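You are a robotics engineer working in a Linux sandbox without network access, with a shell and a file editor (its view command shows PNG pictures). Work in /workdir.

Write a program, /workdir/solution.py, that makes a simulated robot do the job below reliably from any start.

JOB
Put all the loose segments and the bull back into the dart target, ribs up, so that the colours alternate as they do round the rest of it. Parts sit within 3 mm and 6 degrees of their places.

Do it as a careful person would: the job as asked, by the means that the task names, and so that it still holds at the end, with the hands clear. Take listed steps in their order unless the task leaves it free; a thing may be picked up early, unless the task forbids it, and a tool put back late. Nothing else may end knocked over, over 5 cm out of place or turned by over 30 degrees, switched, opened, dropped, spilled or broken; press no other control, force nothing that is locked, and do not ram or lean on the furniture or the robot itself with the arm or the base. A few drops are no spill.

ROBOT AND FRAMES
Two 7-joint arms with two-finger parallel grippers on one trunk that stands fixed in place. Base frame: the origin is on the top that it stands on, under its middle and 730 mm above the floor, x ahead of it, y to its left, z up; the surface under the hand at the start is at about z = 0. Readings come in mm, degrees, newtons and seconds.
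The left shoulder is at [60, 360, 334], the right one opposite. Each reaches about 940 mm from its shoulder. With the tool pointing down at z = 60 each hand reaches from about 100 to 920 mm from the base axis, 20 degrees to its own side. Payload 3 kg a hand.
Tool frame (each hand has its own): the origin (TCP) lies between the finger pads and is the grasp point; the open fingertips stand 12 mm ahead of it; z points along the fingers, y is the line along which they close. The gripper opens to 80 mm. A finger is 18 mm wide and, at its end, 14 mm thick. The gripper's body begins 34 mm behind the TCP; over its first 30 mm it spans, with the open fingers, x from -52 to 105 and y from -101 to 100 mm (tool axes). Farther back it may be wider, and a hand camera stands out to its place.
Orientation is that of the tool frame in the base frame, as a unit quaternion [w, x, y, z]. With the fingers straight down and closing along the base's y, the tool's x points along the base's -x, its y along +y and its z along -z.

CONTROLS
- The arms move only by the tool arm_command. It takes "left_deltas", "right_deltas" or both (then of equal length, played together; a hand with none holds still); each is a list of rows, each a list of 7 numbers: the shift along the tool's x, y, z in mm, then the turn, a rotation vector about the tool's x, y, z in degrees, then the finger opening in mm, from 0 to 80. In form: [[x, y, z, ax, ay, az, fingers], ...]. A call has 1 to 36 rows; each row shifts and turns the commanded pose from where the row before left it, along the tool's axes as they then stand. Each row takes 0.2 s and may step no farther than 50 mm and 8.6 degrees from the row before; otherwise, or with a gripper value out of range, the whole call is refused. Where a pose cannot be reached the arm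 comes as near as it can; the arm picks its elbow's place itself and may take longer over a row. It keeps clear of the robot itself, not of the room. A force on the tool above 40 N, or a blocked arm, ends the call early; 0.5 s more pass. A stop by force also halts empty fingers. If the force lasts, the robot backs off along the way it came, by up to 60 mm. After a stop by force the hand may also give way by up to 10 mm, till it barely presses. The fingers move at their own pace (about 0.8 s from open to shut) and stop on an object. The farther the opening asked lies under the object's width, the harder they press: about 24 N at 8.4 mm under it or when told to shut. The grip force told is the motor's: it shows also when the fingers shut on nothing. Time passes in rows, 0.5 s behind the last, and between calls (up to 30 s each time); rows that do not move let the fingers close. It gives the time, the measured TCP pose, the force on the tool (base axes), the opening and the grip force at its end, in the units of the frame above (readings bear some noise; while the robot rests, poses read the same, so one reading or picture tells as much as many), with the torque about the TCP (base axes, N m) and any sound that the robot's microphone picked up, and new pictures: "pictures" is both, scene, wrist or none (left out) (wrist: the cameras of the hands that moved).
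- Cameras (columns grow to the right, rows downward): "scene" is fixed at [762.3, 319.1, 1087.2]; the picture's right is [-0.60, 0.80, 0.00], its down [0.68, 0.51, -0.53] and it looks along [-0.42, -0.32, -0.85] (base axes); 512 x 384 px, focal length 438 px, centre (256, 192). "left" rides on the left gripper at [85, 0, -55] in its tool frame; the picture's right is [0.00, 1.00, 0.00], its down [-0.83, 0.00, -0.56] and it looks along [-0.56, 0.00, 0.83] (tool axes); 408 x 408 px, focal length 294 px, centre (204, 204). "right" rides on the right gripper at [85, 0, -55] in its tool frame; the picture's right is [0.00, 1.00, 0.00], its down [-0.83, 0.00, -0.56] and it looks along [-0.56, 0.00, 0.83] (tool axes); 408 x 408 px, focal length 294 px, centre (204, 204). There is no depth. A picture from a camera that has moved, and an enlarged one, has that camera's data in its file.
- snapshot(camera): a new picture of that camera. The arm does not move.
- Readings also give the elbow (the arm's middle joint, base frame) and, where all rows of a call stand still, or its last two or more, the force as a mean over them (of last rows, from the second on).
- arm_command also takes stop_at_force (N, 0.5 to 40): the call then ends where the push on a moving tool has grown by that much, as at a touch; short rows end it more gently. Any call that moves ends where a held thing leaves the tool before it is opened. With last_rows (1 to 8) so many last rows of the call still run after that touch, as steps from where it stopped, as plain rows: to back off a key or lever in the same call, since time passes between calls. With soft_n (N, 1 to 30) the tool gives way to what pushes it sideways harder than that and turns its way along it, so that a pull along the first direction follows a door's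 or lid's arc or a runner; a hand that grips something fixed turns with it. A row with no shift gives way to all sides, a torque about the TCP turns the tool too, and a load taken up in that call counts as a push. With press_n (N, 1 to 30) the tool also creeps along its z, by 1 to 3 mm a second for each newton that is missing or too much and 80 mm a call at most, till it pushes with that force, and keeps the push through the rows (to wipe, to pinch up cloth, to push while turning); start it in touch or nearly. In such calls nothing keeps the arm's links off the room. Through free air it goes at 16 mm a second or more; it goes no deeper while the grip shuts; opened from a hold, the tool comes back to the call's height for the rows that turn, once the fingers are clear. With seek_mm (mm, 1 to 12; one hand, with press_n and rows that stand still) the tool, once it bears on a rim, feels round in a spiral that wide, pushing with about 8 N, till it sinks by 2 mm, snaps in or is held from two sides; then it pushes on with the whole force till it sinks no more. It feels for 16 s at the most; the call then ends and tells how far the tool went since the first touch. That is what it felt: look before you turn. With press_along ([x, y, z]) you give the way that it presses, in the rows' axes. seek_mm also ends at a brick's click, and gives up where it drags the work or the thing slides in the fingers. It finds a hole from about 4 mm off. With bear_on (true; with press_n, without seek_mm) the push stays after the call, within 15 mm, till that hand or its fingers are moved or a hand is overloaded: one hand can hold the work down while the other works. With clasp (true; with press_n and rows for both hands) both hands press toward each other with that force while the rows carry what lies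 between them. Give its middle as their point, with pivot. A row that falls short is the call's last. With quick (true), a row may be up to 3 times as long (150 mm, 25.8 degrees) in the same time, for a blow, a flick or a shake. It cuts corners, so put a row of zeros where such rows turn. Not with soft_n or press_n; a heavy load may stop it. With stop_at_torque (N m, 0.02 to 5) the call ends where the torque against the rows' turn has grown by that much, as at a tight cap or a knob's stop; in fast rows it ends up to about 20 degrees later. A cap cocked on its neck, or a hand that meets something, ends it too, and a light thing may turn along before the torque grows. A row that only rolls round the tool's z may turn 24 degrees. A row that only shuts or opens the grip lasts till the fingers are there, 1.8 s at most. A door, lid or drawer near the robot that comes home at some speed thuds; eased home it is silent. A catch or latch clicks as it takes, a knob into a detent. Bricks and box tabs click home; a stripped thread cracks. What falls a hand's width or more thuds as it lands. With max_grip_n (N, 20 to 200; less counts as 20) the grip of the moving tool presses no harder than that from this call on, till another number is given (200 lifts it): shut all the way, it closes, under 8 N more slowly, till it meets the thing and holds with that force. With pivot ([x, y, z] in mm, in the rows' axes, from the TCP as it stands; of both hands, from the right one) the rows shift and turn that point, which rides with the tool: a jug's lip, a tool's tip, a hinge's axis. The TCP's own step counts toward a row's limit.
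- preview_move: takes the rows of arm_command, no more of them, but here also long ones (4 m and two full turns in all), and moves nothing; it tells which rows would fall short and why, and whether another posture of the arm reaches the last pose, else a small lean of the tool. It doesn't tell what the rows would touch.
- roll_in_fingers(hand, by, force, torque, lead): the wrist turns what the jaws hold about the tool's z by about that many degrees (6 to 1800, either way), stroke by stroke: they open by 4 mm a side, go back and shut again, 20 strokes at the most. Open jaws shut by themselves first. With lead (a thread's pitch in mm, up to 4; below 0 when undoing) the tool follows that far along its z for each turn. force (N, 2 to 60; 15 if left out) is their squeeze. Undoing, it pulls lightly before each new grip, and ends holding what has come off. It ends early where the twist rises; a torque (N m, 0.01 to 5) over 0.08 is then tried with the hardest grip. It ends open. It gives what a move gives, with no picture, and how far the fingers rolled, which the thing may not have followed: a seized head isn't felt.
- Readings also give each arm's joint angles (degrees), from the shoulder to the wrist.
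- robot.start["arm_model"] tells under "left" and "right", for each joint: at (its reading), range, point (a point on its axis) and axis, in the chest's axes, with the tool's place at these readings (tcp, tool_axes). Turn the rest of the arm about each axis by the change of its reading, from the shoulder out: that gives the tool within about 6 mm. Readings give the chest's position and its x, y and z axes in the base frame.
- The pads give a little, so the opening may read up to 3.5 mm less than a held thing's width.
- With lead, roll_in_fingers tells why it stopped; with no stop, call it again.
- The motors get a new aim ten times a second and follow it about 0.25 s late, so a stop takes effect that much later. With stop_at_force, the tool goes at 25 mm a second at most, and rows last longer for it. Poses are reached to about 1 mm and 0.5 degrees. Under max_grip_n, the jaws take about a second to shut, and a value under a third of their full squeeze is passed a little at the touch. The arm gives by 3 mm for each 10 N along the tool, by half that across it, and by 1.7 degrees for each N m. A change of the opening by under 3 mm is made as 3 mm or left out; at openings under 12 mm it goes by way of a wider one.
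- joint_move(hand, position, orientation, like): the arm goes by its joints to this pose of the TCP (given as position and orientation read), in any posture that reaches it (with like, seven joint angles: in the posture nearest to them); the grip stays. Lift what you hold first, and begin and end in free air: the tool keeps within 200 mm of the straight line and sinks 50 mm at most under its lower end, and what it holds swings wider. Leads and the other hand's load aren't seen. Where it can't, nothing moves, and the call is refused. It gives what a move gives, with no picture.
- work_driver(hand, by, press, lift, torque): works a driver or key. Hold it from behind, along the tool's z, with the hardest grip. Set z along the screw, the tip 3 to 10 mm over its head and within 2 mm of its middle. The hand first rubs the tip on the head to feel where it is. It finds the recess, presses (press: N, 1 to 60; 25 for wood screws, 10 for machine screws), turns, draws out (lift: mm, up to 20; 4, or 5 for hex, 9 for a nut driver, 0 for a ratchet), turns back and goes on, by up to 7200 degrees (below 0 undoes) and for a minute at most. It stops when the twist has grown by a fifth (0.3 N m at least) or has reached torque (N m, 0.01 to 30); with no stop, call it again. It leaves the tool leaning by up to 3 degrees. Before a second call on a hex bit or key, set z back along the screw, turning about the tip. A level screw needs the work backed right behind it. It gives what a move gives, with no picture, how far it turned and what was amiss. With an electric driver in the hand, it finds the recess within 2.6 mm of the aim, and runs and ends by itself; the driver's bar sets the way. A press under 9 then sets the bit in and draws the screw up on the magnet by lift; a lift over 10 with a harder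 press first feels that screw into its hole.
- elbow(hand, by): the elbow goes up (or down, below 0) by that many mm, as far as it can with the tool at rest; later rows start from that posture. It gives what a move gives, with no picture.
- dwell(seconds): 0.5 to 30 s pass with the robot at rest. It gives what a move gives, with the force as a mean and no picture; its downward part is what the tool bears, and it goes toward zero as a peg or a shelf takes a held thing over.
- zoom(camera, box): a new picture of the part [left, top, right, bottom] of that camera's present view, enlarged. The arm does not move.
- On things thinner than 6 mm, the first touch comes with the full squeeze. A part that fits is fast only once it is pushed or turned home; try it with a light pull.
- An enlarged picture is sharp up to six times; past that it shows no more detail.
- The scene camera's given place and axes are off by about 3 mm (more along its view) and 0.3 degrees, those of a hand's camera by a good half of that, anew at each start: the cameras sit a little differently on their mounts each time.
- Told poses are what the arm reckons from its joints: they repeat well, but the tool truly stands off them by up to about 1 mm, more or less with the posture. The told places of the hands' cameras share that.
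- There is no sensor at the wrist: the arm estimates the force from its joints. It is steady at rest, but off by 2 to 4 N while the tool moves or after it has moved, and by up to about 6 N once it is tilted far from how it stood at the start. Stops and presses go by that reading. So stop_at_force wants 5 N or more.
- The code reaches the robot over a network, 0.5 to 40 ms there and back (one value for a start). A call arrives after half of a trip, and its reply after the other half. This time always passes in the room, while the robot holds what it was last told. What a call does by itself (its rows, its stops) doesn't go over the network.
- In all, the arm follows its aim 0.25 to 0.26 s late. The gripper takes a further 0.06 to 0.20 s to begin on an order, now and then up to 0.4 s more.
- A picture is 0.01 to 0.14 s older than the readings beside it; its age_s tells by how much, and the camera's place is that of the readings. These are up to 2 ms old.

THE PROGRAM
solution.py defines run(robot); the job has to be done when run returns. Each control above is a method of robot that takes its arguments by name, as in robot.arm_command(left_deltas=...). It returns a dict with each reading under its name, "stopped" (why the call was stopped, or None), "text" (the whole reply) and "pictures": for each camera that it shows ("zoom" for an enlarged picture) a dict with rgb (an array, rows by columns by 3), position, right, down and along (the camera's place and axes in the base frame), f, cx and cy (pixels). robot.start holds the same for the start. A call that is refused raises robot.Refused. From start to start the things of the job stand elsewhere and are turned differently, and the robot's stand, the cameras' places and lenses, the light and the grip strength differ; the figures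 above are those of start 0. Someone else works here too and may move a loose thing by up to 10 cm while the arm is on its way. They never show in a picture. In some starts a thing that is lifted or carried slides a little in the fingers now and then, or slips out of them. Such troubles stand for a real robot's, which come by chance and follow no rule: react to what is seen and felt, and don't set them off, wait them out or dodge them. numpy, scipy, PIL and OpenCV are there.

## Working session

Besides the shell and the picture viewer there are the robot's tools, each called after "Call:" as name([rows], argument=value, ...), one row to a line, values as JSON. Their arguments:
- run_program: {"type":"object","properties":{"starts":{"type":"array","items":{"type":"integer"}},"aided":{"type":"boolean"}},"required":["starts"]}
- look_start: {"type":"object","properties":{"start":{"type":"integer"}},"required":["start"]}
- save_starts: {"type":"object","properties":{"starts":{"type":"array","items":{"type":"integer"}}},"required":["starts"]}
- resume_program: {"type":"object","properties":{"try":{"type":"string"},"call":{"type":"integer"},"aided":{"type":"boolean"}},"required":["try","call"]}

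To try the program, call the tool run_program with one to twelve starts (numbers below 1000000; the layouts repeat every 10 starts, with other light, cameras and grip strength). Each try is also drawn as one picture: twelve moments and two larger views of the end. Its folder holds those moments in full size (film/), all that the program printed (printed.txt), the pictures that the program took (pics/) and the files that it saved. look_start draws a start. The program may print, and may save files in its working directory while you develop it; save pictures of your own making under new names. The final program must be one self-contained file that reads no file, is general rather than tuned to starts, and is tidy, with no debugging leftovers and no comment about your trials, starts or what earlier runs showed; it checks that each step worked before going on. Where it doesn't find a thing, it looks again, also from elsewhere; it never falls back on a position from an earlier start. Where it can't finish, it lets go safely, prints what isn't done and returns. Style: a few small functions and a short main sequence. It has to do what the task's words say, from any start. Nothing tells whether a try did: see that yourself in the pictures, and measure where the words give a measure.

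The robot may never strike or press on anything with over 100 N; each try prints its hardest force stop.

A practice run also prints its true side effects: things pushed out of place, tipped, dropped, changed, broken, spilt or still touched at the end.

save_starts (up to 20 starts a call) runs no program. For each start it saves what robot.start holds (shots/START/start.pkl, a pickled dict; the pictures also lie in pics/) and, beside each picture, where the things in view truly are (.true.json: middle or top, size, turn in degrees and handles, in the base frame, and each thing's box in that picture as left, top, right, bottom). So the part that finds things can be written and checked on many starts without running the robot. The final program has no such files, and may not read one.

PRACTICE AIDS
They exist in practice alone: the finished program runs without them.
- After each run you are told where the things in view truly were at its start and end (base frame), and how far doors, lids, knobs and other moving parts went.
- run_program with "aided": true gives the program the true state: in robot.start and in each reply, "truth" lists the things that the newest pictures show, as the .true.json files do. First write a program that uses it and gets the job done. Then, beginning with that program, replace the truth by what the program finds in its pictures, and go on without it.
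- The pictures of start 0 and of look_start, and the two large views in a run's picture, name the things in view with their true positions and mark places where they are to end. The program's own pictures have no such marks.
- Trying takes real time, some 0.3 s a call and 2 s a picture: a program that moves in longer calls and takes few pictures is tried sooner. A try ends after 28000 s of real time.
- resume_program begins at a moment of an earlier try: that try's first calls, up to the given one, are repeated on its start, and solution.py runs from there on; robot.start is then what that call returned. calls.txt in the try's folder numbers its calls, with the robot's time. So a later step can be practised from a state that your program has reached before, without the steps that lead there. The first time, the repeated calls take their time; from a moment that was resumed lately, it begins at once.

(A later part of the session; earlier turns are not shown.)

```bash
cd /workdir; cat src/a_*.py src/b_*.py src/c_*.py
```

```text
"""Puts the loose segments and the bull back into the dart target.

Lengths are in mm and angles in degrees. A pose is a 4 x 4 matrix, in the base frame unless said otherwise.
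"""
from contextlib import suppress
from copy import copy
from dataclasses import dataclass, field

import cv2
import numpy as np
from numpy.linalg import inv, norm
from scipy.signal import fftconvolve
from scipy.spatial.transform import Rotation

RANDOM = np.random.default_rng(0)


# ---------------------------------------------------------------- poses

def shift(x=0.0, y=0.0, z=0.0):
    pose = np.tile(np.eye(4), (*np.broadcast(x, y, z).shape, 1, 1))
    pose[..., 0, 3], pose[..., 1, 3], pose[..., 2, 3] = x, y, z
    return pose


def turn(x=0.0, y=0.0, z=0.0):
    """The pose that turns by this rotation vector."""
    vectors = np.stack(np.broadcast_arrays(x, y, z), -1).astype(float)
    pose = shift(0 * vectors[..., 0])
    turns = Rotation.from_rotvec(vectors.reshape(-1, 3), degrees=True)
    pose[..., :3, :3] = turns.as_matrix().reshape(*vectors.shape, 3)
    return pose


def turn_of(pose):
    return Rotation.from_matrix(pose[..., :3, :3]).as_rotvec(degrees=True)


def heading(pose):
    return np.degrees(np.arctan2(pose[..., 1, 0], pose[..., 0, 0]))


def standing(x, y, z, yaw):
    return shift(x, y, z) @ turn(z=yaw)


def pointing_down(yaw, lean):
    """A tool that points down, with its camera toward yaw, and leans its fingers that way."""
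    return turn(z=yaw) @ turn(x=180) @ turn(y=lean)


def moved(pose, points):
    return points @ np.swapaxes(pose[..., :3, :3], -1, -2) + pose[..., None, :3, 3]


def unit(vectors):
    return vectors / (norm(vectors, axis=-1, keepdims=True) + 1e-12)


def angle(a, b):
    return np.degrees(np.arccos(np.clip((unit(a) * unit(b)).sum(-1), -1, 1)))


def apart(a, b):
    """The level distance between two poses."""
    return norm(a[:2, 3] - b[:2, 3])


def swept(profile, half_width, step):
    """Points on the surface that a line through these (x, z) covers as it goes along y."""
    line = np.vstack([np.linspace(a, b, int(norm(np.subtract(b, a)) / step) + 2) for a, b in zip(profile, profile[1:])])
    across = np.linspace(-half_width, half_width, int(2 * half_width / step) + 2)
    return np.array([(x, y, z) for x, z in np.unique(line, axis=0) for y in across])


def gap(a, b):
    """The least distance between two sets of balls (x, y, z, radius)."""
    b = np.swapaxes(b, -1, -2)
    p, q = a[..., :3], b[..., :3, :]
    squares = (p * p).sum(-1, keepdims=True) + (q * q).sum(-2, keepdims=True) - 2 * p @ q
    return (np.sqrt(abs(squares)) - a[..., 3:] - b[..., 3:, :]).min((-1, -2))


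# ---------------------------------------------------------------- the robot's shape

# Balls (x, y, z, radius) round a hand in the tool's frame, round the left arm's foot, and round the pole between the arms.
HAND = np.array([(0, y, z, 29) for y in (-75, -38, 0, 38, 75) for z in (-60, -88)] + [(0, y, -50, 17) for y in (-84, 84)]
                + [(x, y, z, 4) for x, z in ((-48, -49), (-48, -72), (101, -66), (101, -85)) for y in (-11, 11)]
                + [(80, 0, -70, 18), (50, 0, -75, 14), (-32, 0, -60, 18)]
                + [(0, y, -125, 28) for y in (-68, 68)] + [(0, 0, -z, 48) for z in (120, 160, 200, 245)], float)
FOOT = np.array([(x, -6, z, 62) for x in (4.5, -65) for z in range(15, 150, 26)]
                + [(0, 0, z, 57) for z in (185, 230, 280, 334)], float)
POLE = np.array([(0, 0, 15, 70), (0, 0, 45, 68)] + [(x, 0, 105, 33) for x in (-80, -45, -10, 25, 60)]
                + [(16 - 0.2 * z, 0, z, 23) for z in range(150, 900, 30)], float)
FROM_ARMS, FROM_POLE, RESERVE = 41, 9, 2           # the robot keeps about so far from itself, less a reserve
ROOM = np.array([(-330, -830), (900, 900)])      # the arms keep between these corners
# Points on the side of the gripper's body and camera that may come near the table, and round the shut fingers.
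UNDERSIDE = np.vstack([swept([(-24, -62), (-24, -36), (24, -36), (24, -62)], 100, 14), swept([(-52, -70), (-52, -45)], 14, 10),
                       swept([(45, -62), (75, -58), (95, -48.5), (105, -62), (105, -80)], 14, 7)])
FINGERS = np.array([(x, y, z) for x in (-9, 0, 9) for y in (-14, -7, -0.1, 0.1, 7, 14) for z in (12, 0, -12, -24)])
CAMERA, SIGHT = np.array([85, 0, -55]), unit(np.array([-0.56, 0, 0.83]))


def finger_points(opening):
    return FINGERS + np.multiply.outer(opening, np.sign(FINGERS) * [0, 0.5, 0])


def hand_balls(tools, opening):
    """The balls round the fingertips and the hand at these poses of the tool."""
    opening = np.broadcast_to(opening, len(tools))[:, None, None]
    tips = np.array([(0, -6, 5, 9), (0, 6, 5, 9)]) + opening * [(0, -0.5, 0, 0), (0, 0.5, 0, 0)]
    balls = np.concatenate([tips, np.tile(HAND, (len(tools), 1, 1))], 1)
    return np.concatenate([moved(tools, balls[..., :3]), balls[..., 3:]], 2)


def crowding(room):
    return (np.clip(25 - room, 0, None) / 12) ** 2 + 3 * np.clip(-room, 0, None)


class Chain:
    """An arm's kinematics, and its shape as balls. Joint angles come in rows, one for each posture."""

    def __init__(self, start, name):
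        model, chest = start["arm_model"][name], np.array(start["chest position"])
        self.at, self.limits = np.array(model["at"]), np.array(model["range"]).T
        self.limits[0, 3] = 30                     # the elbow is straight there
        self.points, self.axes = np.array(model["point"]) + chest, unit(np.array(model["axis"]))
        self.tool = shift(*(model["tcp"] + chest))
        self.tool[:3, :3] = Rotation.from_matrix(np.transpose(model["tool_axes"])).as_matrix()
        self.shoulder, self.mirror = self.points[0], self.axes[0, 2]
        self.foot = FOOT * [1, np.sign(self.shoulder[1]), 1, 1] + [*self.shoulder[:2], 0, 0]

    def forward(self, q):
        """The tool's poses, and each joint's point and axis."""
        angles = np.radians(np.atleast_2d(q) - self.at)[..., None, None]
        cross = np.cross(np.eye(3), self.axes[:, None])
        steps = np.tile(np.eye(4), (len(angles), 7, 1, 1))
        steps[..., :3, :3] += np.sin(angles) * cross + (1 - np.cos(angles)) * (cross @ cross)
        steps[..., :3, 3:] = (np.eye(3) - steps[..., :3, :3]) @ self.points[..., None]
        for joint in range(1, 7):
            steps[:, joint] = steps[:, joint - 1] @ steps[:, joint]
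        axes = (steps[..., :3, :3] @ self.axes[..., None])[..., 0]
        return steps[:, -1] @ self.tool, moved(steps, self.points[:, None])[:, :, 0], axes

    def inverse(self, poses, q):
        """The postures near q that reach the poses, and whether they do."""
        for _ in range(25):
            tool, points, axes = self.forward(q)
            miss = np.c_[(poses - tool)[..., :3, 3] / 300, np.radians(turn_of(poses @ inv(tool)))]
            rates = np.concatenate([np.cross(axes, tool[:, None, :3, 3] - points) / 300, axes], 2)
            square = np.swapaxes(rates, 1, 2) @ rates + 1e-3 * np.eye(6)
            step = np.degrees(rates @ np.linalg.solve(square, miss[..., None]))[..., 0]
            q = np.clip(q + step / np.maximum(1, abs(step).max(1, keepdims=True) / 25), *self.limits)
            if abs(step).max() < 0.01:
                break
        return q, norm(miss, axis=1) < 0.003

    def guesses(self, poses, swing):
        """Rough postures for the poses, with the elbow swung out by that much."""
        wrist = poses[:, :3, 3] - 240 * poses[:, :3, 2] - self.shoulder
        q = np.tile([0.0, 10, swing, 130, 0, 40, 0], (len(poses), 1))
        q[:, 0] = self.mirror * np.degrees(np.arctan2(wrist[:, 1], wrist[:, 0])) - swing
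        tool, _, axes = self.forward(q)
        roll, middle = np.sign(axes[:, 6, 2]) * (heading(poses) - heading(tool)), self.limits[:, 6].mean()
        q[:, 6] = (roll - middle + 180) % 360 - 180 + middle
        return q

    def balls(self, q, opening):
        """The balls round the upper arm, the elbow and forearm, the wrist, and the hand."""
        tool, points, axes = self.forward(q)
        shoulder, upper, elbow, wrist = np.swapaxes(points[:, 1:5], 0, 1)
        ahead, side = axes[:, 4] * self.mirror, axes[:, 5] * self.mirror
        links = ([(shoulder + k * axes[:, 1], 58) for k in (-72, 72)]
                 + [(shoulder + k * (upper - shoulder), 58) for k in (0.2, 0.4, 0.6)],
                 [(shoulder + 0.8 * (upper - shoulder), 58)] + [(elbow + k * axes[:, 3], 58) for k in (-55, 55)]
                 + [(wrist - back * ahead + out * side, radius) for back, out, radius in
                    ((330, 0, 58), (270, 0, 58), (215, 20, 50), (160, 60, 36), (110, 75, 34), (60, 80, 38))],
                 [(wrist + 78 * side, 52), (wrist, 54)])
        links = [np.stack([np.c_[at, np.full(len(at), radius)] for at, radius in link], 1) for link in links]
        return *links, hand_balls(tool, opening)

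    def clearance(self, q, opening, other):
        """The room to spare from the arm itself, the other arm's balls, the pole and the surroundings."""
        upper, fore, wrist, hand = self.balls(q, opening)
        far = np.concatenate([wrist, hand], 1)
        outer = np.concatenate([fore, far], 1)
        whole = np.concatenate([upper, outer], 1)
        inside = np.minimum(whole[..., :2] - ROOM[0], ROOM[1] - whole[..., :2]) - whole[..., 3:]
        return np.min([gap(whole, other) - FROM_ARMS, gap(outer, self.foot) - FROM_ARMS, gap(whole, POLE) - FROM_POLE,
                       gap(far, upper) - FROM_ARMS, gap(hand[:, :-4], fore) - 10, inside.min((1, 2)),
                       (fore[..., 2] - fore[..., 3]).min(1) - 60, (wrist[..., 2] - wrist[..., 3]).min(1) - 60], 0)

    def behind(self, q):
        """Whether the wrist is behind the gap beside the pole, which it gets through only with the arm folded up."""
        x, y, _ = self.forward(q.reshape(-1, 7))[1][:, 4].T
        return ((x < 0) & (abs(y) < abs(self.shoulder[1]))).reshape(q.shape[:-1])

    def strain(self, q, opening, other):
        """How awkward the postures are; infinite where they are of no use."""
        slack = np.minimum(q - self.limits[0], self.limits[1] - q)
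        room = self.clearance(q, opening, other)
        strain = crowding(slack).sum(1) + crowding(room) + ((q[:, [2, 4]] / 70) ** 2).sum(1)
        return np.where((slack.min(1) > 5.5) & (room > -RESERVE), strain, np.inf)


# ---------------------------------------------------------------- moving an arm

PARKED, FOLDED = np.array([(28.0, -55, -45, 135, -35, 90, 20), (108, -50, 26, 149, -5, 120, 10)])
OVER_ALL = 46                                      # nothing on the table or the board stands as high as this


class Trouble(Exception):
    """A step didn't work."""


class Arm(Chain):
    """An arm of the robot. `aim` is its commanded pose, `pose` the measured one."""

    def __init__(self, robot, name):
        super().__init__(robot.start, name)
        self.robot, self.name, self.other = robot, name, None
        self.opening, self.load, self.mounts = 80, np.empty((0, 3)), []
        self.note(robot.start)
        self.aim = self.pose

    def note(self, reply):
        self.q, self.width = np.array(reply[self.name + "_joint angles"]), reply[self.name + "_grip_width"]
        self.pose = shift(*reply[self.name + "_position"])
        self.pose[:3, :3] = Rotation.from_quat(np.roll(reply[self.name + "_orientation"], -1)).as_matrix()

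    def call(self, control, goal, **arguments):
        """Runs a control and tells whether the tool got to the goal."""
        try:
            reply = getattr(self.robot, control)(**arguments)
        except self.robot.Refused as refusal:
            raise Trouble(f"{control} was refused: {refusal}") from None
        self.note(reply)
        miss = inv(goal) @ self.pose
        arrived = not reply["stopped"] and norm(miss[:3, 3]) < 3 and norm(turn_of(miss)) < 2
        self.aim = goal if arrived else self.pose
        if len(self.load) and self.width < 4:
            raise Trouble("the part slipped out")
        return arrived

    def slide(self, goal, opening=None, step=25, **options):
        """Moves the tool along a straight line."""
        self.opening = self.opening if opening is None else opening
        way = inv(self.aim) @ goal
        count = min(36, int(max(norm(way[:3, 3]) / step, norm(turn_of(way)) / 6)) + 1)
        poses = [shift(*k * way[:3, 3]) @ turn(*k * turn_of(way)) for k in np.linspace(0, 1, count + 1)]
        steps = inv(poses[:-1]) @ poses[1:]
        rows = np.c_[steps[:, :3, 3], turn_of(steps), np.full(count, self.opening)].tolist()
        return self.call("arm_command", goal, **{self.name + "_deltas": rows}, **options)

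    def touch(self, goal, step=3):
        """Moves slowly, and no farther than to a touch. The force is noisy, so a stop has to come twice to count."""
        for _ in range(5):
            before = self.pose
            arrived = self.slide(goal, step=step, stop_at_force=5)
            if arrived or norm((self.pose - before)[:3, 3]) < 1.5:
                break
        return arrived

    def seek(self):
        """Presses downward and feels round till what the fingers hold sinks."""
        self.call("arm_command", self.aim, **{self.name + "_deltas": [[0] * 6 + [self.opening]] * 3}, press_n=6,
                  seek_mm=4, press_along=(-self.pose[2, :3]).tolist())
        self.aim = self.pose

    def grip(self, opening):
        """Sets the fingers, and waits till they are there or rest on something."""
        expected = opening
        for _ in range(4 if opening != self.opening else 0):
            self.slide(self.aim, opening)
            if abs(self.width - expected) < 1.5:
                break
            expected = self.width

    def release(self, rise):
        self.load = self.load[:0]
        self.grip(min(80, max(self.width + 7, 14)))
        self.slide(shift(z=rise) @ self.pose)

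    def body(self, q):
        return np.vstack([link[0] for link in self.balls(q, 80)] + [self.foot])

    def lowest(self, tools):
        """The height of the lowest point of the hand and its load at these poses."""
        return moved(tools, np.vstack([UNDERSIDE, finger_points(self.opening), self.load]))[..., 2].min(-1)

    def postures(self, poses, opening=80, lift=0):
        """For each pose the least strain to work there, and the posture for it `lift` higher up."""
        other, count, swings = self.other.body(PARKED), len(poses), (0, -45, 45, -90, 90)
        q = np.vstack([self.guesses(poses, swing) for swing in swings])
        strain, poses, opening = np.zeros(len(q)), np.tile(poses, (len(swings), 1, 1)), np.resize(opening, len(q))
        for height in sorted({0, lift}):
            alive = np.isfinite(strain)
            if alive.any():
                q[alive], reached = self.inverse(shift(z=height) @ poses[alive], q[alive])
                worst = np.maximum(strain[alive], self.strain(q[alive], opening[alive], other))
                strain[alive] = np.where(reached, worst, np.inf)
        best = strain.reshape(-1, count).argmin(0) * count + np.arange(count)
        return strain[best], q[best]

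    def levelled(self, q, ends, shares, rise=0):
        """The postures near q whose tool has the height and lean that lie at these shares between two poses."""
        tool = self.forward(q)[0]
        wanted = ends[0, 2] + shares[:, None] * (ends[1, 2] - ends[0, 2])
        up = unit(wanted[:, :3])
        turns = unit(np.cross(up, tool[:, 2, :3])) * angle(up, tool[:, 2, :3])[:, None]
        tool[:, :3, :3] = tool[:, :3, :3] @ Rotation.from_rotvec(turns, degrees=True).as_matrix()
        tool[:, 2, 3] = wanted[:, 3] + rise
        return self.inverse(tool, q)[0]

    def leg(self, start, end):
        """Postures that lead from one posture to another without touching anything, or None."""
        ends, other = self.forward([start, end])[0], self.other.body(self.other.q)
        low = self.lowest(ends).min()
        floor = min(low - 3, (low + OVER_ALL) / 2)
        least = min(0, self.clearance([start, end], self.opening, other).min() - 1)
        for count in (1, 2, 3, 5):
            shares = np.linspace(0, 1, count + 1)
            stops = self.levelled(start + shares[:, None] * (end - start), ends, shares)
            stops[0], stops[-1] = start, end
            q = np.vstack([np.linspace(a, b, int(abs(b - a).max() / 4) + 3) for a, b in zip(stops, stops[1:])])
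            tool = self.forward(q)[0]
            leaning = angle(tool[:, None, 2, :3], ends[:, 2, :3]).sum(1)
            steady = tool[:, 2, 3].max() < ends[:, 2, 3].max() + 15 and leaning.max() < leaning[0] + 16
            if (self.lowest(tool).min() > floor and (steady or not len(self.load))
                    and self.clearance(q, self.opening, other).min() > least):
                return list(stops[1:])
        return None

    def route(self, start, goal):
        """The direct way between two postures or, failing that, one by way of a posture farther and farther off it."""
        direct, ends = self.leg(start, goal), self.forward([start, goal])[0]
        if direct:
            return direct
        for spread in np.linspace(8, 60, 200):
            middle = np.clip((start + goal) / 2 + RANDOM.normal(0, spread, (1, 7)), *self.limits)
            middle = self.levelled(middle, ends, np.array([0.5]), RANDOM.uniform(0, 4 * spread))
            if np.isfinite(self.strain(middle, self.opening, self.other.body(self.other.q))[0]):
                first = self.leg(start, middle[0])
                second = first and self.leg(middle[0], goal)
                if second:
                    return first + second
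        raise Trouble(f"the {self.name} arm finds no clear way")

    def travel(self, q, pose=None):
        """Goes to a posture by the joints, after parking the other arm. Short stages keep to the way that was checked."""
        if q is not PARKED:
            self.other.park()
        stops = [self.q]
        for goal in [q] if self.behind(q) == self.behind(self.q) else [FOLDED, q]:
            stops += self.route(stops[-1], goal)
        for stop in np.vstack([np.linspace(a, b, int(abs(b - a)[:6].max() / 35) + 2)[1:] for a, b in zip(stops, stops[1:])]):
            goal = pose if pose is not None and np.array_equal(stop, q) else self.forward(stop)[0][0]
            if not self.call("joint_move", goal, hand=self.name, position=goal[:3, 3].tolist(), like=stop.tolist(),
                             orientation=np.roll(Rotation.from_matrix(goal[:3, :3]).as_quat(), 1).tolist()):
                raise Trouble(f"the {self.name} arm was stopped on its way")

    def park(self):
        if abs(self.q - PARKED).max() > 8:
            self.travel(PARKED)

    def view(self):
        """A picture by the hand's camera, whose true place on the hand is told by where it sees the finger pads."""
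        view = View(self.robot.snapshot(camera=self.name)["pictures"][self.name])
        if self.width > 79.5:
            pads, found = fit(view, lambda *_: PADS, self.pose, (3, 3, 3, 0.2, 0.2, 0.2), 4, signed=True)
            if found > 0.7 or not self.mounts:
                self.mounts.append(inv(pads) @ view.camera)
        if self.mounts:
            view.place(self.pose @ np.median(self.mounts, 0))
        view.hide_fingers(self.pose, self.width)
        return view

    def peer(self, point, offset):
        """Takes a picture of a point from about that far off it."""
        poses = np.array([pointing_down(yaw, lean) for yaw in range(0, 360, 20) for lean in range(-6, 75, 10)])
        poses = shift(*point) @ poses @ shift(*-(CAMERA + norm(offset) * SIGHT))
        askew = angle(poses[:, :3, :3] @ SIGHT, -np.array(offset))
        fitting = (askew < 22) & (self.lowest(poses) > OVER_ALL + 30)
        poses = poses[fitting]
        strain, q = self.postures(poses)
        best = np.argmin(strain + askew[fitting] / 6)
        if not np.isfinite(strain[best]):
            raise Trouble(f"the {self.name} camera can't get there")
        self.travel(q[best], poses[best])
        self.grip(80)
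        view = self.view()
        view.hide_balls(np.vstack([self.foot, self.other.foot, POLE]))
        return view
```

```bash
cd /workdir; cat src/d_*.py
```

```text
# ---------------------------------------------------------------- the board and its parts

SECTOR = 18
RIM, WALL_TOP, CELL_FLOOR, BODY, RIB_TOP = 224, 22, 8, 16, 26
ROUND_WALLS = ((9.5, 1.05), (23.1, 1.6), (106, 1), (124, 1), (179, 1), (197, 1))     # radius, half the thickness


def arc(radius, first, last, count):
    angles = np.radians(np.linspace(first, last, count))
    return radius * np.c_[np.cos(angles), np.sin(angles)]


def box(x, y):
    return np.array([(x, -y), (x, y), (-x, y), (-x, -y)], float) / 2


def at_height(outline, z):
    return np.c_[outline, np.full(len(outline), z)]


def subdivided(outline, step=2.0):
    return np.vstack([np.linspace(a, b, int(norm(b - a) / step) + 1, endpoint=False)
                      for a, b in zip(outline, np.roll(outline, -1, 0))])


def skin(outline, low, high):
    """Points 2 mm apart on a prism, each followed by its outward normal."""
    ahead, grid = np.roll(outline, -1, 0), np.mgrid[-59:60:2, -29:30:2].reshape(2, -1).T
    outward = np.cross(at_height(unit(ahead - outline), 0), [0, 0, 1])
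    cap = grid[[cv2.pointPolygonTest(np.float32(outline), point, False) > 0 for point in grid.tolist()]]
    return np.vstack([np.c_[at_height((outline + ahead) / 2, z), outward] for z in range(low + 1, high, 2)]
                     + [np.c_[at_height(cap, z), at_height(0 * cap, side)] for z, side in ((low, -1), (high, 1))])


def creases(outline, low, high):
    """Short pieces of a prism's edges: each one's middle, its run, and the normals of the two faces that meet there."""
    runs = at_height(np.roll(outline, -1, 0) - outline, 0)
    sides, up = np.cross(unit(runs), [0, 0, 1]), np.tile([0, 0, 1.0], (len(outline), 1))
    before = np.roll(sides, 1, 0)
    return np.vstack([np.c_[at_height(outline, z) + runs / 2, runs, sides, way * up] for z, way in ((0, -1), (high, 1)) if z >= low]
                     + [np.c_[at_height(outline, z), 2 * up, sides, before][angle(sides, before) > 35]
                        for z in range(low + 1, high, 2)])


class Shape:
    """A kind of part, made of upright prisms. Its origin lies under the middle of the rib, and x points outward."""

    def __init__(self, name, prisms, seat=0.0, grips=(), bore=0):
        self.name, self.seat, self.round = name, seat, not seat
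        self.grips = grips or range(0, 360, 45)    # the tool's yaws at which the fingers fit between the ribs
        self.prisms = [(subdivided(outline), low, high) for outline, low, high in prisms]
        self.corners = [np.vstack([at_height(outline, low), at_height(outline, high)]) for outline, low, high in prisms]
        self.handle, self.height = prisms[-1][0], prisms[-1][2]
        points, self.creases = (np.random.default_rng(0).permutation(np.vstack([pieces(*prism) for prism in self.prisms]))
                                for pieces in (skin, creases))
        joint = (points[:, 2] == BODY) & (abs(points[:, :2]) < self.handle.max(0)).all(1)
        self.skin, self.normals = np.hsplit(points[~joint & (norm(points[:, :2], axis=1) > bore)], 2)
        self.middle = (self.skin.min(0) + self.skin.max(0)) / 2

    def span(self, yaw):
        """How wide the rib is in this direction."""
        return np.ptp(self.handle @ arc(1, yaw, yaw, 1)[0])

    def edges(self, view, pose):
        """Points on the edges that the camera sees, the directions of these, and which points lie on the outline."""
        eye, found = moved(inv(pose), view.eye[None])[0], []
        for index, (outline, low, high) in enumerate(self.prisms):
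            along = at_height(unit(np.roll(outline, -1, 0) - outline), 0)
            middles = (outline + np.roll(outline, -1, 0)) / 2
            facing = np.cross(eye - at_height(middles, 0), along)[:, 2] > 0
            sets = [(at_height(middles, z)[facing | seen], along[facing | seen], (facing != seen)[facing | seen])
                    for z, seen in ((low, eye[2] < low), (high, eye[2] > high))[index:]]
            limb = facing != np.roll(facing, 1)
            upright = limb | facing & ((along * np.roll(along, 1, 0)).sum(1) < 0.8)
            sets += [(at_height(outline[upright], z), np.tile([0, 0, 1.0], (upright.sum(), 1)), limb[upright])
                     for z in np.arange(low + 2, high - 1, 2)]
            points, directions, outer = (np.concatenate(column) for column in zip(*sets))
            covered = np.zeros(len(points), bool)
            if len(self.prisms) > 1:
                covered = view.within(moved(pose, points), moved(pose, self.corners[1 - index]))
            hidden = covered & ((eye[2] > BODY) == (index == 0))
            found.append((points[~hidden], directions[~hidden], (outer & ~covered)[~hidden]))
        return [np.concatenate(column) for column in zip(*found)]


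def segment(name, inner, outer, seat, rib, grips):
    outside, inside = (SECTOR / 2 - np.degrees(np.arcsin(1.55 / radius)) for radius in (outer, inner))
    body = np.vstack([arc(outer, -outside, outside, 7), arc(inner, inside, -inside, 5)]) - [seat, 0]
    return Shape(name, [(body, 0, BODY), (box(*rib), BODY, RIB_TOP)], seat, grips)


def cylinder(name, radius, height, bore=0):
    return Shape(name, [(arc(radius, 0, 345, 24), 0, height)], bore=bore)


NARROW = segment("narrow segment", 25.3, 104.5, 76.5, (24, 8), (90, 270))
SHORT = segment("short ring segment", 107.5, 122.5, 115, (8, 20), (90, 270))
WIDE = segment("wide segment", 125.5, 177.5, 151.5, (24, 8), (0, 90, 180, 270))
LONG = segment("long ring segment", 180.5, 195.5, 188, (8, 20), (0, 90, 180, 270))
RING, PLUG, BLOCK = cylinder("bull ring", 20.9, 26, 11), cylinder("bull plug", 7.8, 36), cylinder("block", 17, 22)
SHAPES = {"yellow": (NARROW, WIDE), "black": (NARROW, WIDE), "green": (SHORT, LONG, RING), "red": (SHORT, LONG, PLUG)}


def wall_edges():
    """Points on both edges of the walls' tops, and directions that have the wall on their left."""
    points, directions = [], []
    for side in (1, -1):
        for radius, half in ROUND_WALLS:
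            outward = at_height(arc(1, -5.5, 5.5, 1 + int(radius / 28)), 0)
            points.append(outward * (radius + side * half))
            directions.append(side * np.cross([0, 0, 1], outward))
        radii = np.r_[34:102:7, 112, 118, 130:176:7, 185, 191]
        points.append(moved(turn(z=SECTOR / 2), np.c_[radii, np.full(len(radii), -side), 0 * radii]))
        directions.append(np.tile(side * turn(z=SECTOR / 2)[:3, 0], (len(radii), 1)))
    turns = turn(z=np.arange(0, 360, SECTOR))
    return (moved(turns, np.vstack(points)).reshape(-1, 3) + [0, 0, WALL_TOP],
            moved(turns, np.vstack(directions)).reshape(-1, 3))


def pad_edges():
    """The like for the dark pads of the wide open fingers, in the tool's frame."""
    ends = np.array([[(-8.8, 41, -5.5), (-8.8, 47.8, -5.5)], [(-7.8, 48.8, -5.5), (7.8, 48.8, -5.5)],
                     [(8.8, 49.7, -4.5), (8.8, 49.7, 8.3)], [(8.8, 48.7, 9.3), (8.8, 41, 9.3)]])
    points = np.linspace(ends[:, 0], ends[:, 1], 8).reshape(-1, 3)
    directions = np.tile(unit(ends[:, 1] - ends[:, 0]), (8, 1))
    return np.vstack([points * [1, -1, 1], points]), np.vstack([directions * [1, -1, 1], -directions]), np.ones(64, bool)


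def wall_tops():
    """The corners of short pieces of the walls' tops."""
    pieces = [np.vstack([arc(radius - half, first, first + 6, 2), arc(radius + half, first, first + 6, 2)])
              for radius, half in ROUND_WALLS for first in (-9, -3, 3)]
    pieces = [at_height(piece, WALL_TOP) for piece in pieces] + [moved(turn(z=SECTOR / 2), at_height(box(174, 2) + [110, 0], WALL_TOP))]
    return moved(turn(z=np.arange(0, 360, SECTOR)), np.vstack(pieces)).reshape(-1, 4, 3)


WALLS, WALL_TOPS, PADS = wall_edges(), wall_tops(), pad_edges()
DISC = np.vstack([at_height(arc(RIM, 0, 355, 72), z) for z in (0, WALL_TOP)])


@dataclass(eq=False)
class Thing:
    """A part or a block where it was last seen, or a cell and the part that belongs in it."""
    shape: Shape
    colour: str
    pose: np.ndarray
    score: float = 0.0                             # how clearly it was seen
    put_off: int = 0
    tries: int = 0
    failed: list = field(default_factory=list)     # the tool's axes in the grasps that didn't work

    def __str__(self):
        return f"{self.colour} {self.shape.name} at {self.pose[0, 3]:.0f}, {self.pose[1, 3]:.0f}"

    @property
    def middle(self):
        return moved(self.pose, self.shape.middle[None])[0]

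    @property
    def stands(self):
        """Whether it's upright on the table."""
        return self.pose[2, 2] > 0.999 and self.pose[2, 3] < 1

    def like(self, other):
        return self.shape is other.shape and self.colour == other.colour


class Relief:
    """How high the board and the things stand over each square mm of the table, with a margin round them."""

    def __init__(self, board, things, margin):
        heights, self.margin = np.zeros((ROOM[1] - ROOM[0])[::-1], np.uint8), margin
        floor = at_height(arc(ROUND_WALLS[-1][0], 0, 355, 72), CELL_FLOOR)
        for face in [DISC[72:], floor, *WALL_TOPS]:
            cv2.fillConvexPoly(heights, np.int32(16 * (moved(board, face)[:, :2] - ROOM[0])), face[0, 2], shift=4)
        points = np.vstack([moved(thing.pose, thing.shape.skin) for thing in things])
        np.maximum.at(heights, self.index(points), points[:, 2].clip(0).round().astype(np.uint8))
        heights = cv2.morphologyEx(heights, cv2.MORPH_CLOSE, np.ones((3, 3)))
        self.heights = cv2.dilate(heights, cv2.getStructuringElement(cv2.MORPH_ELLIPSE, (2 * margin + 1,) * 2))

    @staticmethod
    def index(points):
        return tuple(np.clip(points[..., k] - ROOM[0, k] + 0.5, 0, ROOM[1, k] - ROOM[0, k] - 1).astype(int) for k in (1, 0))

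    def room(self, poses, points):
        """At each pose the height of each point over what stands there."""
        points = moved(poses, points)
        return points[..., 2] - self.heights[self.index(points)]

    def admits(self, tools, opening):
        return (self.room(tools, UNDERSIDE) > self.margin - 1).all(-1) & (self.room(tools, finger_points(opening)) > 0.5).all(-1)
```

```bash
cd /workdir; cat src/e_*.py
```

```text
# ---------------------------------------------------------------- seeing

STEPS = np.array([shift(*step) for step in 0.1 * np.eye(3)] + [turn(*step) for step in 0.1 * np.eye(3)])


def sample(image, pixels):
    return cv2.remap(image, pixels.astype(np.float32), None, cv2.INTER_CUBIC)


def slopes(image):
    smooth = cv2.GaussianBlur(np.sqrt(image + 4), (0, 0), 0.6)
    return [np.gradient(smooth, axis=axis) for axis in (1, 0)]


class View:
    """A picture with its camera. `free` marks the pixels that the robot doesn't cover."""

    def __init__(self, picture):
        camera = shift(*picture["position"])
        camera[:3, :3] = Rotation.from_matrix([picture["right"], picture["down"], picture["along"]]).as_matrix().T
        self.place(camera)
        self.f, self.centre = picture["f"], np.array([picture["cx"], picture["cy"]]) - 0.5
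        rgb = picture["rgb"].astype(np.float32)
        grey = (rgb.max(2) < 1.6 * rgb.min(2)) & (rgb.sum(2) >= np.median(rgb.sum(2)))
        white = np.median(rgb[grey], 0) + 1 if grey.any() else np.ones(3, np.float32)
        self.rgb = rgb * (white.mean() / white)
        self.free = np.ones(rgb.shape[:2], np.uint8)
        self.slopes, self.pale_slopes = slopes(self.rgb), slopes(self.rgb.min(2))
        self.tints = self.find_tints()

    def place(self, camera):
        self.camera, self.eye, self.axes = camera, camera[:3, 3], camera[:3, :3].T

    def find_tints(self):
        """How much each pixel looks like each colour: about 1 on such a part, 0 on the table."""
        smooth = cv2.GaussianBlur(self.rgb, (0, 0), 0.7)
        red, green, blue = np.moveaxis(smooth / (smooth.sum(2, keepdims=True) + 50), 2, 0)
        tints = {"red": (red - green - 1.5 * abs(green - blue)) / 0.18,
                 "green": (np.minimum(green - red, 3 * (green - blue) + 0.06) - 0.02) / 0.08,
                 "yellow": (green - blue - abs(red - green) - 0.04) / 0.07,
                 "wood": np.minimum(np.minimum(red - green, green - blue), 0.26 - abs(green - blue)) / 0.08}
        coloured = cv2.dilate(np.max([tints[colour] for colour in ("red", "green", "yellow")], 0), np.ones((3, 3)))
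        light = smooth.mean(2) + 8
        size = int(np.clip(90 * self.f / self.eye[2], 31, 201))
        dark = np.log(cv2.morphologyEx(light, cv2.MORPH_CLOSE, np.ones((size, size))) / light)
        black = np.clip((dark - 0.35) / 0.6, 0, 1.6) * np.clip(2.5 - 2 * coloured, 0, 1)
        return {colour: np.clip(tint, 0, 1) for colour, tint in tints.items()} | {"black": black}

    def depth(self, points):
        return (points - self.eye) @ self.axes[2]

    def project(self, points):
        local = (points - self.eye) @ self.axes.T
        return self.centre + self.f * local[..., :2] / np.maximum(local[..., 2:], 1)

    def ground(self, pixel, z):
        """The point at height z that a pixel shows."""
        ray = np.r_[(pixel - self.centre) / self.f, 1] @ self.axes
        return self.eye + ray * (z - self.eye[2]) / min(ray[2], -1e-3)

    def paint(self, image, points, value, corner=(0, 0), grow=0):
        """Fills the part of an image that the hull of these points covers."""
        hull = cv2.convexHull(np.clip(16 * (self.project(points) - corner), -1e5, 1e5).astype(np.int32))
        cv2.fillConvexPoly(image, hull, value, shift=4)
        if grow:
            cv2.polylines(image, [hull], True, value, 2 * grow, shift=4)
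        return image

    def lookup(self, image, points):
        """What an image holds where the points show; 0 outside it."""
        pixels = np.clip(self.project(points) + 1.5, 0, np.add(image.shape[::-1], 1)).astype(int)
        return np.pad(image, 1)[pixels[..., 1], pixels[..., 0]]

    def within(self, points, hull):
        return self.lookup(self.paint(np.zeros_like(self.free), hull, 1, grow=1), points) > 0

    def hide_fingers(self, tool, width):
        for side in (-1, 1):
            for rings in (((9.5, 9, 0.5, 15), (-6, 9, 0.5, 15)), ((-5, 9, 8, 16), (-45, 12, 12, 32))):
                corners = [(x, side * (width / 2 + y), z) for z, half, *ys in rings for x in (-half, half) for y in ys]
                self.paint(self.free, moved(tool, np.array(corners)), 0, grow=2)

    def hide_balls(self, balls):
        for ball, depth in zip(balls, self.depth(balls[:, :3])):
            if depth > ball[3] + 30:
                rim = arc(ball[3], 0, 330, 12) @ np.linalg.svd((ball[:3] - self.eye)[None])[2][1:]
                self.paint(self.free, ball[:3] + rim, 0)


def fit(view, edges, pose, spread, reach, signed=False):
    """Moves a model till its edges lie on those in the picture. Gives its pose and the share of its outline found.

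    spread says how far the pose may be off along and about each of its axes, and reach how far to look, in mm.
    Signed edges have something pale on their left.
    """
    first, prior, score = pose, np.diag(1 / np.square(spread)), 0.0
    scale = view.f / max(view.depth(pose[:3, 3]), 100)
    for span in np.geomspace(max(reach * scale, 2), 1.5, 7):
        points, directions, outer = edges(view, pose)
        pixels = view.project(moved(pose, points))
        along = view.project(moved(pose, points + directions)) - pixels
        seen = (view.lookup(view.free, moved(pose, points)) > 0) & (norm(along, axis=1) > 0.2 * scale)
        if (seen & outer).sum() < 10:
            return pose, 0.0
        points, outer, pixels, across = points[seen], outer[seen], pixels[seen], unit(along[seen]) @ [[0, -1], [1, 0]]
        offsets = np.linspace(-span, span, 31)
        lines = pixels[:, None] + offsets[:, None] * across[:, None]
        du, dv = (np.atleast_3d(sample(image, lines)) for image in (view.pale_slopes if signed else view.slopes))
        change = du * across[:, :1, None] + dv * across[:, 1:, None]
        strength = np.clip(change[..., 0], 0, None) if signed else norm(change, axis=2)
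        best = (strength * np.exp(-0.3 * (offsets / span) ** 2)).argmax(1)
        peak = strength[np.arange(len(best)), best]
        weight = np.clip(peak / 0.5, 0, 1) ** 2 * (best > 0) * (best < 30) * np.where(outer, 1, 0.4)
        rates = ((view.project(moved(pose @ STEPS, points)) - pixels) * across).sum(2).T / 0.1
        drift, step = inv(first) @ pose, np.zeros(6)
        for _ in range(6):
            close = 1 / (1 + ((offsets[best] - rates @ step) / max(span / 3, 0.6)) ** 2)
            weighted = rates.T * weight * close
            step = np.linalg.solve(weighted @ rates + prior,
                                   weighted @ offsets[best] - prior @ np.r_[drift[:3, 3], turn_of(drift)])
        pose, score = pose @ shift(*step[:3]) @ turn(*step[3:]), (weight * close)[outer].mean()
    return pose, score


def rough_board(view):
    """The pose of the board, with x along a yellow sector, from the ten-fold pattern of its colours."""
    step = 3.0
    x, y = np.meshgrid(np.arange(-100, 900, step), np.arange(-900, 900, step), indexing="ij")
    pixels = view.project(np.stack([x, y, np.full_like(x, WALL_TOP)], -1))
    u, v = np.meshgrid(*[np.arange(-66, 67) * step] * 2, indexing="ij")
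    radius, wave = np.hypot(u, v), np.exp(10j * np.arctan2(v, u))
    single = (abs(radius - 70) < 34) | (abs(radius - WIDE.seat) < 26)
    ring = (abs(radius - SHORT.seat) < 8) | (abs(radius - LONG.seat) < 8)
    match = (fftconvolve(sample(view.tints["yellow"], pixels), wave * single, "same")
             + fftconvolve(sample(view.tints["green"] - view.tints["red"], pixels), wave * ring, "same"))
    best = np.unravel_index(abs(match).argmax(), match.shape)
    return standing(x[best], y[best], 0, np.angle(match[best], deg=True) / 10), abs(match[best])


def fit_board(view, pose, reach):
    """Fits the walls' edges, but for those on the camera's side, which the parts in front of them cover."""
    rays = moved(inv(pose), view.eye[None]) - WALLS[0]
    bare = np.cross(rays, WALLS[1])[:, 2] < 0.3 * rays[:, 2]
    edges = WALLS[0][bare], WALLS[1][bare], bare[bare]
    return fit(view, lambda *_: edges, pose, (5, 5, 3, 0.5, 0.5, 2), reach, signed=True)


def best_match(view, colour, shape, poses, reach):
    """Of these poses the one whose silhouette matches the colour best, shifted by up to `reach`, and how well."""
    middles = moved(poses, shape.middle[None])[:, 0]
    scale = view.f / view.depth(middles[0])
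    shrink, slack = min(1, 1 / scale), int(reach * scale) + 1
    half = int((norm(shape.corners[0] - shape.middle, axis=1).max() + 9) * scale)
    corner = np.round(view.project(middles[0])) - half
    window = np.stack(np.meshgrid(*[np.arange(-slack, 2 * half + slack)] * 2), -1) + corner

    def outlines(image):
        image = cv2.resize(image.astype(np.float32), None, fx=shrink, fy=shrink, interpolation=cv2.INTER_AREA)
        return cv2.GaussianBlur(image, (0, 0), 1) - 0.9 * cv2.GaussianBlur(image, (0, 0), 4)

    free = sample(view.free, window)
    patch, best = outlines(sample(view.tints[colour], window) * free), (-1.0, poses[0])
    for pose, middle in zip(poses, middles):
        silhouette = np.zeros((2 * half, 2 * half), np.uint8)
        for corners in shape.corners:
            view.paint(silhouette, moved(pose, corners), 1, corner)
        silhouette *= free[slack:-slack, slack:-slack]
        _, score, _, at = cv2.minMaxLoc(cv2.matchTemplate(patch, outlines(silhouette), cv2.TM_CCORR_NORMED))
        if score > best[0] and silhouette.any():
            found = view.ground(view.project(middle) + np.array(at) / shrink - slack, middle[2])
            best = score, shift(*found - middle) @ pose
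    return best


def contrast(view, colour, shape, pose):
    """How much more a part's silhouette shows of its colour than the band round it."""
    zones, scale = np.zeros_like(view.free), view.f / view.depth(pose[:3, 3])
    for zone, grow in ((1, int(4 * scale) + 2), (2, 0)):
        for corners in shape.corners:
            view.paint(zones, moved(pose, corners), zone, grow=grow)
    band, inside = (view.tints[colour][zones * view.free == zone] for zone in (1, 2))
    return (inside.mean() - band.mean()) / max(inside.mean(), 1) if len(band) and len(inside) else 0.0


def grounded(view, shape, pose):
    """The pose on the table in which a part shows at the same place in the picture."""
    middle = view.ground(view.project(moved(pose, shape.middle[None])[0]), shape.middle[2])
    return standing(*middle, heading(pose)) @ shift(*-shape.middle)


def identify(view, colour, pixel):
    """The part on the table that explains the blob at this pixel best."""
    guesses, parts = [], []
    for shape in SHAPES[colour]:
        x, y, _ = view.ground(pixel, shape.middle[2])
        for yaws in [[0]] if shape.round else np.arange(0, 360, 10).reshape(6, -1):
            poses = np.array([standing(x, y, 0, yaw) @ shift(*-shape.middle[:2]) for yaw in yaws])
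            guesses.append((*best_match(view, colour, shape, poses, 12), shape))
    best = max(guess[0] for guess in guesses)
    for match, pose, shape in guesses:
        if match > max(0.9 * best, 0.5):
            pose, found = fit(view, shape.edges, pose, (2, 2, 1, 0.3, 0.3, 5), 2)
            match = best_match(view, colour, shape, pose[None], 1)[0]
            score = match ** 2 * np.sqrt(found) * contrast(view, colour, shape, pose)
            parts.append(Thing(shape, colour, grounded(view, shape, pose), score))
    return max(parts, key=lambda part: part.score, default=None)


def refit(view, part):
    """Corrects the pose of a standing part by its edges, which glare doesn't hide, and tells whether it's there."""
    shape, middle = part.shape, shift(*part.shape.middle)
    guesses = part.pose @ middle @ turn(z=[0] if shape.round else [0, 90, 180, 270]) @ inv(middle)
    pose, found = max((fit(view, shape.edges, guess, (3, 3, 1, 0.3, 0.3, 8), reach) for guess in guesses for reach in (3, 7)),
                      key=lambda result: result[1])
    if found > 0.5:
        part.pose = grounded(view, shape, pose)
    return found > 0.5


def blobs(view, image, z, cut=None):
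    """The middles of the patches in an image that are about as large as a part and don't reach into `cut`."""
    patches = cv2.morphologyEx((image > 0.5) * view.free, cv2.MORPH_OPEN, np.ones((3, 3)))
    count, labels, stats, middles = cv2.connectedComponentsWithStats(patches)
    for label in set(range(1, count)) - set([] if cut is None else labels[cut]):
        depth = view.depth(view.ground(middles[label], z))
        if depth < 800 and 100 < stats[label, cv2.CC_STAT_AREA] * (depth / view.f) ** 2 < 6000:
            yield middles[label]


def things_on_table(view, board):
    """The loose parts that a view shows standing whole, and the blocks round the board."""
    cut = cv2.erode(view.free, np.ones((3, 3)), borderValue=0) == 0
    view = copy(view)
    view.free = view.paint(view.free.copy(), moved(board, DISC), 0, grow=2)
    blocks = [Thing(BLOCK, "wood", shift(*view.ground(pixel, 18)[:2]), 1) for pixel in blobs(view, view.tints["wood"], 18, cut)]
    parts = [identify(view, colour, pixel) for colour in SHAPES for pixel in blobs(view, view.tints[colour], 13, cut)]
    return ([block for block in blocks if apart(block.pose, board) < RIM + 25]
            + [part for part in parts if part and part.score > 0.25 and apart(part.pose, board) > RIM + 3])


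def sectors(board):
    """The cells of each sector from the inside out, and last those of the bull."""
    floor = board @ shift(z=CELL_FLOOR)
    return [[Thing(shape, colour, floor @ turn(z=number * SECTOR) @ shift(shape.seat))
             for shape, colour in zip((NARROW, SHORT, WIDE, LONG), 2 * (("yellow", "green"), ("black", "red"))[number % 2])]
            for number in range(360 // SECTOR)] + [[Thing(RING, "green", floor), Thing(PLUG, "red", floor)]]


def looks_empty(view, cell):
    points = cell.shape.corners[0] * [0.8, 0.8, 0] + [0, 0, BODY]
    return view.lookup(view.tints[cell.colour], moved(cell.pose, points)).mean() < 0.3


def evidence(view, colour, board, things):
    """For each pixel, whether a part of that colour lies over what is known: 1 yes, -1 no, 0 can't be told."""
    known = copy(view)
    seen, found = fit_board(view, board, 5)
    if found > 0.3:
        known.place(board @ inv(seen) @ view.camera)
    names = ["pale", *SHAPES, "wood"]
    expected = known.paint(np.zeros_like(view.free), moved(board, DISC), names.index("black"), grow=1)
    for wall in moved(board, WALL_TOPS):
        known.paint(expected, wall, 0)
    prisms = [(moved(thing.pose, corners), thing) for thing in things for corners in thing.shape.corners]
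    for corners, thing in sorted(prisms, key=lambda prism: (prism[0][:, 2].max().round(), -known.depth(prism[0][0]))):
        loose = apart(thing.pose, board) > RIM
        corners[:, 2] = np.maximum(corners[:, 2], 0 if loose else WALL_TOP)
        if known.depth(corners).min() > 30:
            known.paint(expected, corners, names.index(thing.colour), grow=(5 if loose else 1) * (thing.colour == colour))
    tint = view.tints[colour]
    if colour == "black":                          # under glare a black part shows by hiding the colours behind it
        coloured = np.max([view.tints[name] for name in SHAPES if name != colour], 0)
        tint = np.where((expected > 0) & (expected <= len(SHAPES)), 1 - np.minimum(2 * coloured, 1), np.minimum(tint, 1))
    return (2 * tint - 1) * (expected != names.index(colour)) * view.free


def grain(view):
    """The direction of the edge at each pixel, as the cosine and sine of twice its angle; less where it's faint."""
    du, dv = view.slopes
    uu, vv, uv = ((a * b).sum(2) for a, b in ((du, du), (dv, dv), (du, dv)))
    return np.dstack([vv - uu, -2 * uv]) * (view.free / (uu + vv + 0.05))[..., None]


def support(view, maps, shape, poses, count):
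    """For each pose the evidence in the part's silhouette, in square mm, and the length of its edges that shows."""
    lens = np.c_[view.f * np.eye(3, 2), [*view.centre, 1]]
    cameras = np.float32(lens @ (inv(view.camera) @ poses)[:, :3])

    def pixels(points):
        u, v, depth = np.swapaxes(cameras @ np.float32(np.c_[points, np.ones(len(points))]).T, 0, 1)
        return np.array([u / depth, v / depth])

    toward = unit(moved(inv(poses), view.eye[None])[:, 0] - shape.middle)
    skin, (middles, runs, one, other) = shape.skin[:count], np.hsplit(shape.creases[:count], 4)
    tint = np.minimum(cv2.remap(maps[0], *pixels(skin), cv2.INTER_NEAREST), shape.round | (skin[:, 2] <= BODY))
    fill = 4 * len(shape.skin) * (tint * np.maximum(toward @ shape.normals[:count].T, 0)).mean(1)
    du, dv = pixels(middles + runs) - (at := pixels(middles))
    cosine, sine = np.moveaxis(cv2.remap(maps[1], *at, cv2.INTER_LINEAR), 2, 0)
    seen = np.maximum(toward @ one.T, toward @ other.T) > 0
    seen &= shape.round | (middles[:, 2] <= BODY) | (toward[:, 2:] > -0.15)
    along = (cosine * (du * du - dv * dv) + sine * 2 * du * dv) / (np.hypot(du, dv) + 1e-3)
    return fill, len(shape.creases) * (seen * along).mean(1) * view.depth(poses[0, :3, 3]) / view.f


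def in_hand(view, image, shape, tool, held):
    """The pose of a held part in the tool's frame. It may have slid between the pads, most likely downward."""
    down, aside, tilt = np.mgrid[-3:10, -5:6, -8:9].reshape(3, -1)
    poses = shift(z=-down) @ tool @ shift(aside, 0, 6) @ turn(y=3 * tilt) @ shift(z=-6) @ held
    maps = [cv2.GaussianBlur(np.float32(each), (0, 0), 1.4) for each in (image, grain(view))]
    fill, edges = support(view, maps, shape, poses, 400)
    best = np.argmax((fill + 25 * edges) * (1 - 0.02 * abs(down) - 0.05 * np.hypot(aside, tilt)))
    pose, found = fit(view, shape.edges, poses[best], (0.7, 0.7, 0.7, 0.7, 0.7, 1.4), 1.4)
    if found < 0.25:
        raise Trouble("the part isn't seen in the fingers")
    nearer = 0.01 * (view.eye - pose[:3, 3])       # its bevelled edges make a part look smaller, so farther off
    return inv(tool) @ shift(*nearer) @ pose


def locate(views, images, relief, shape, point):
    """The pose near a point in which a part explains the views best, however it lies, and the share of evidence for it.

    Many guesses are jiggled and turned over, less and less, and the worse ones drop out.
    """
    grains = [grain(view) for view in views]
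    pivot = shift(*-shape.corners[0].mean(0) * [0, 0, 1] - shape.middle * [1, 1, 0])

    def blurred(sigma):
        return [(view, [cv2.GaussianBlur(np.float32(image), (0, 0), sigma * view.f / view.depth(point))
                        for image in (tint, edges * (1 + sigma / 2))]) for view, tint, edges in zip(views, images, grains)]

    def merit(poses, spread):
        count = 80 if spread > 2 else 200
        fill, edges = np.mean([support(*seen, shape, poses, count) for seen in blurred(0.2 + spread / 3)], 0)
        room = relief.room(poses, (shape.skin - 1.5 * shape.normals)[:count])
        sunk, afloat = len(shape.skin) * np.clip(-room, 0, 4).mean(1), np.clip(room.min(1) - 3.5, 0, None)
        return fill + 10 * edges - sunk - 10 * afloat

    grid = np.mgrid[-60:61:3, -60:61:3, 8:50:3].reshape(3, -1).T + [*point[:2], 0]
    votes = sum(view.lookup(maps[0], grid) for view, maps in blurred(6))
    poses = shift(*RANDOM.choice(grid[np.argsort(-votes)[:150]], 4000).T)
    poses[:, :3, :3] = Rotation.random(len(poses), RANDOM).as_matrix()
    for spread in np.geomspace(7, 0.3, 18):
        steps = RANDOM.normal(0, spread, (6, int(2 * (4000 / len(poses)) ** 0.7) + 1, len(poses)))
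        steps[3:] *= 2.5
        steps[:, :2], steps[3, 1] = 0, 180
        trials = (shift(*steps[:3]) @ poses @ turn(*steps[3:])).reshape(-1, 4, 4)
        merits = merit(trials @ pivot, spread)
        best = merits.reshape(-1, len(poses)).argmax(0) * len(poses) + np.arange(len(poses))
        poses = trials[best[np.argsort(-merits[best])[:max(int(0.7 * len(poses)), 20)]]]
    agreed, telling = (np.mean([support(view, (kind(tint), edges), shape, poses[:1] @ pivot, 9999)[0]
                                for view, (tint, edges) in blurred(0.3)]) for kind in (np.copy, abs))
    return poses[0] @ pivot, agreed / (telling + 30)
```

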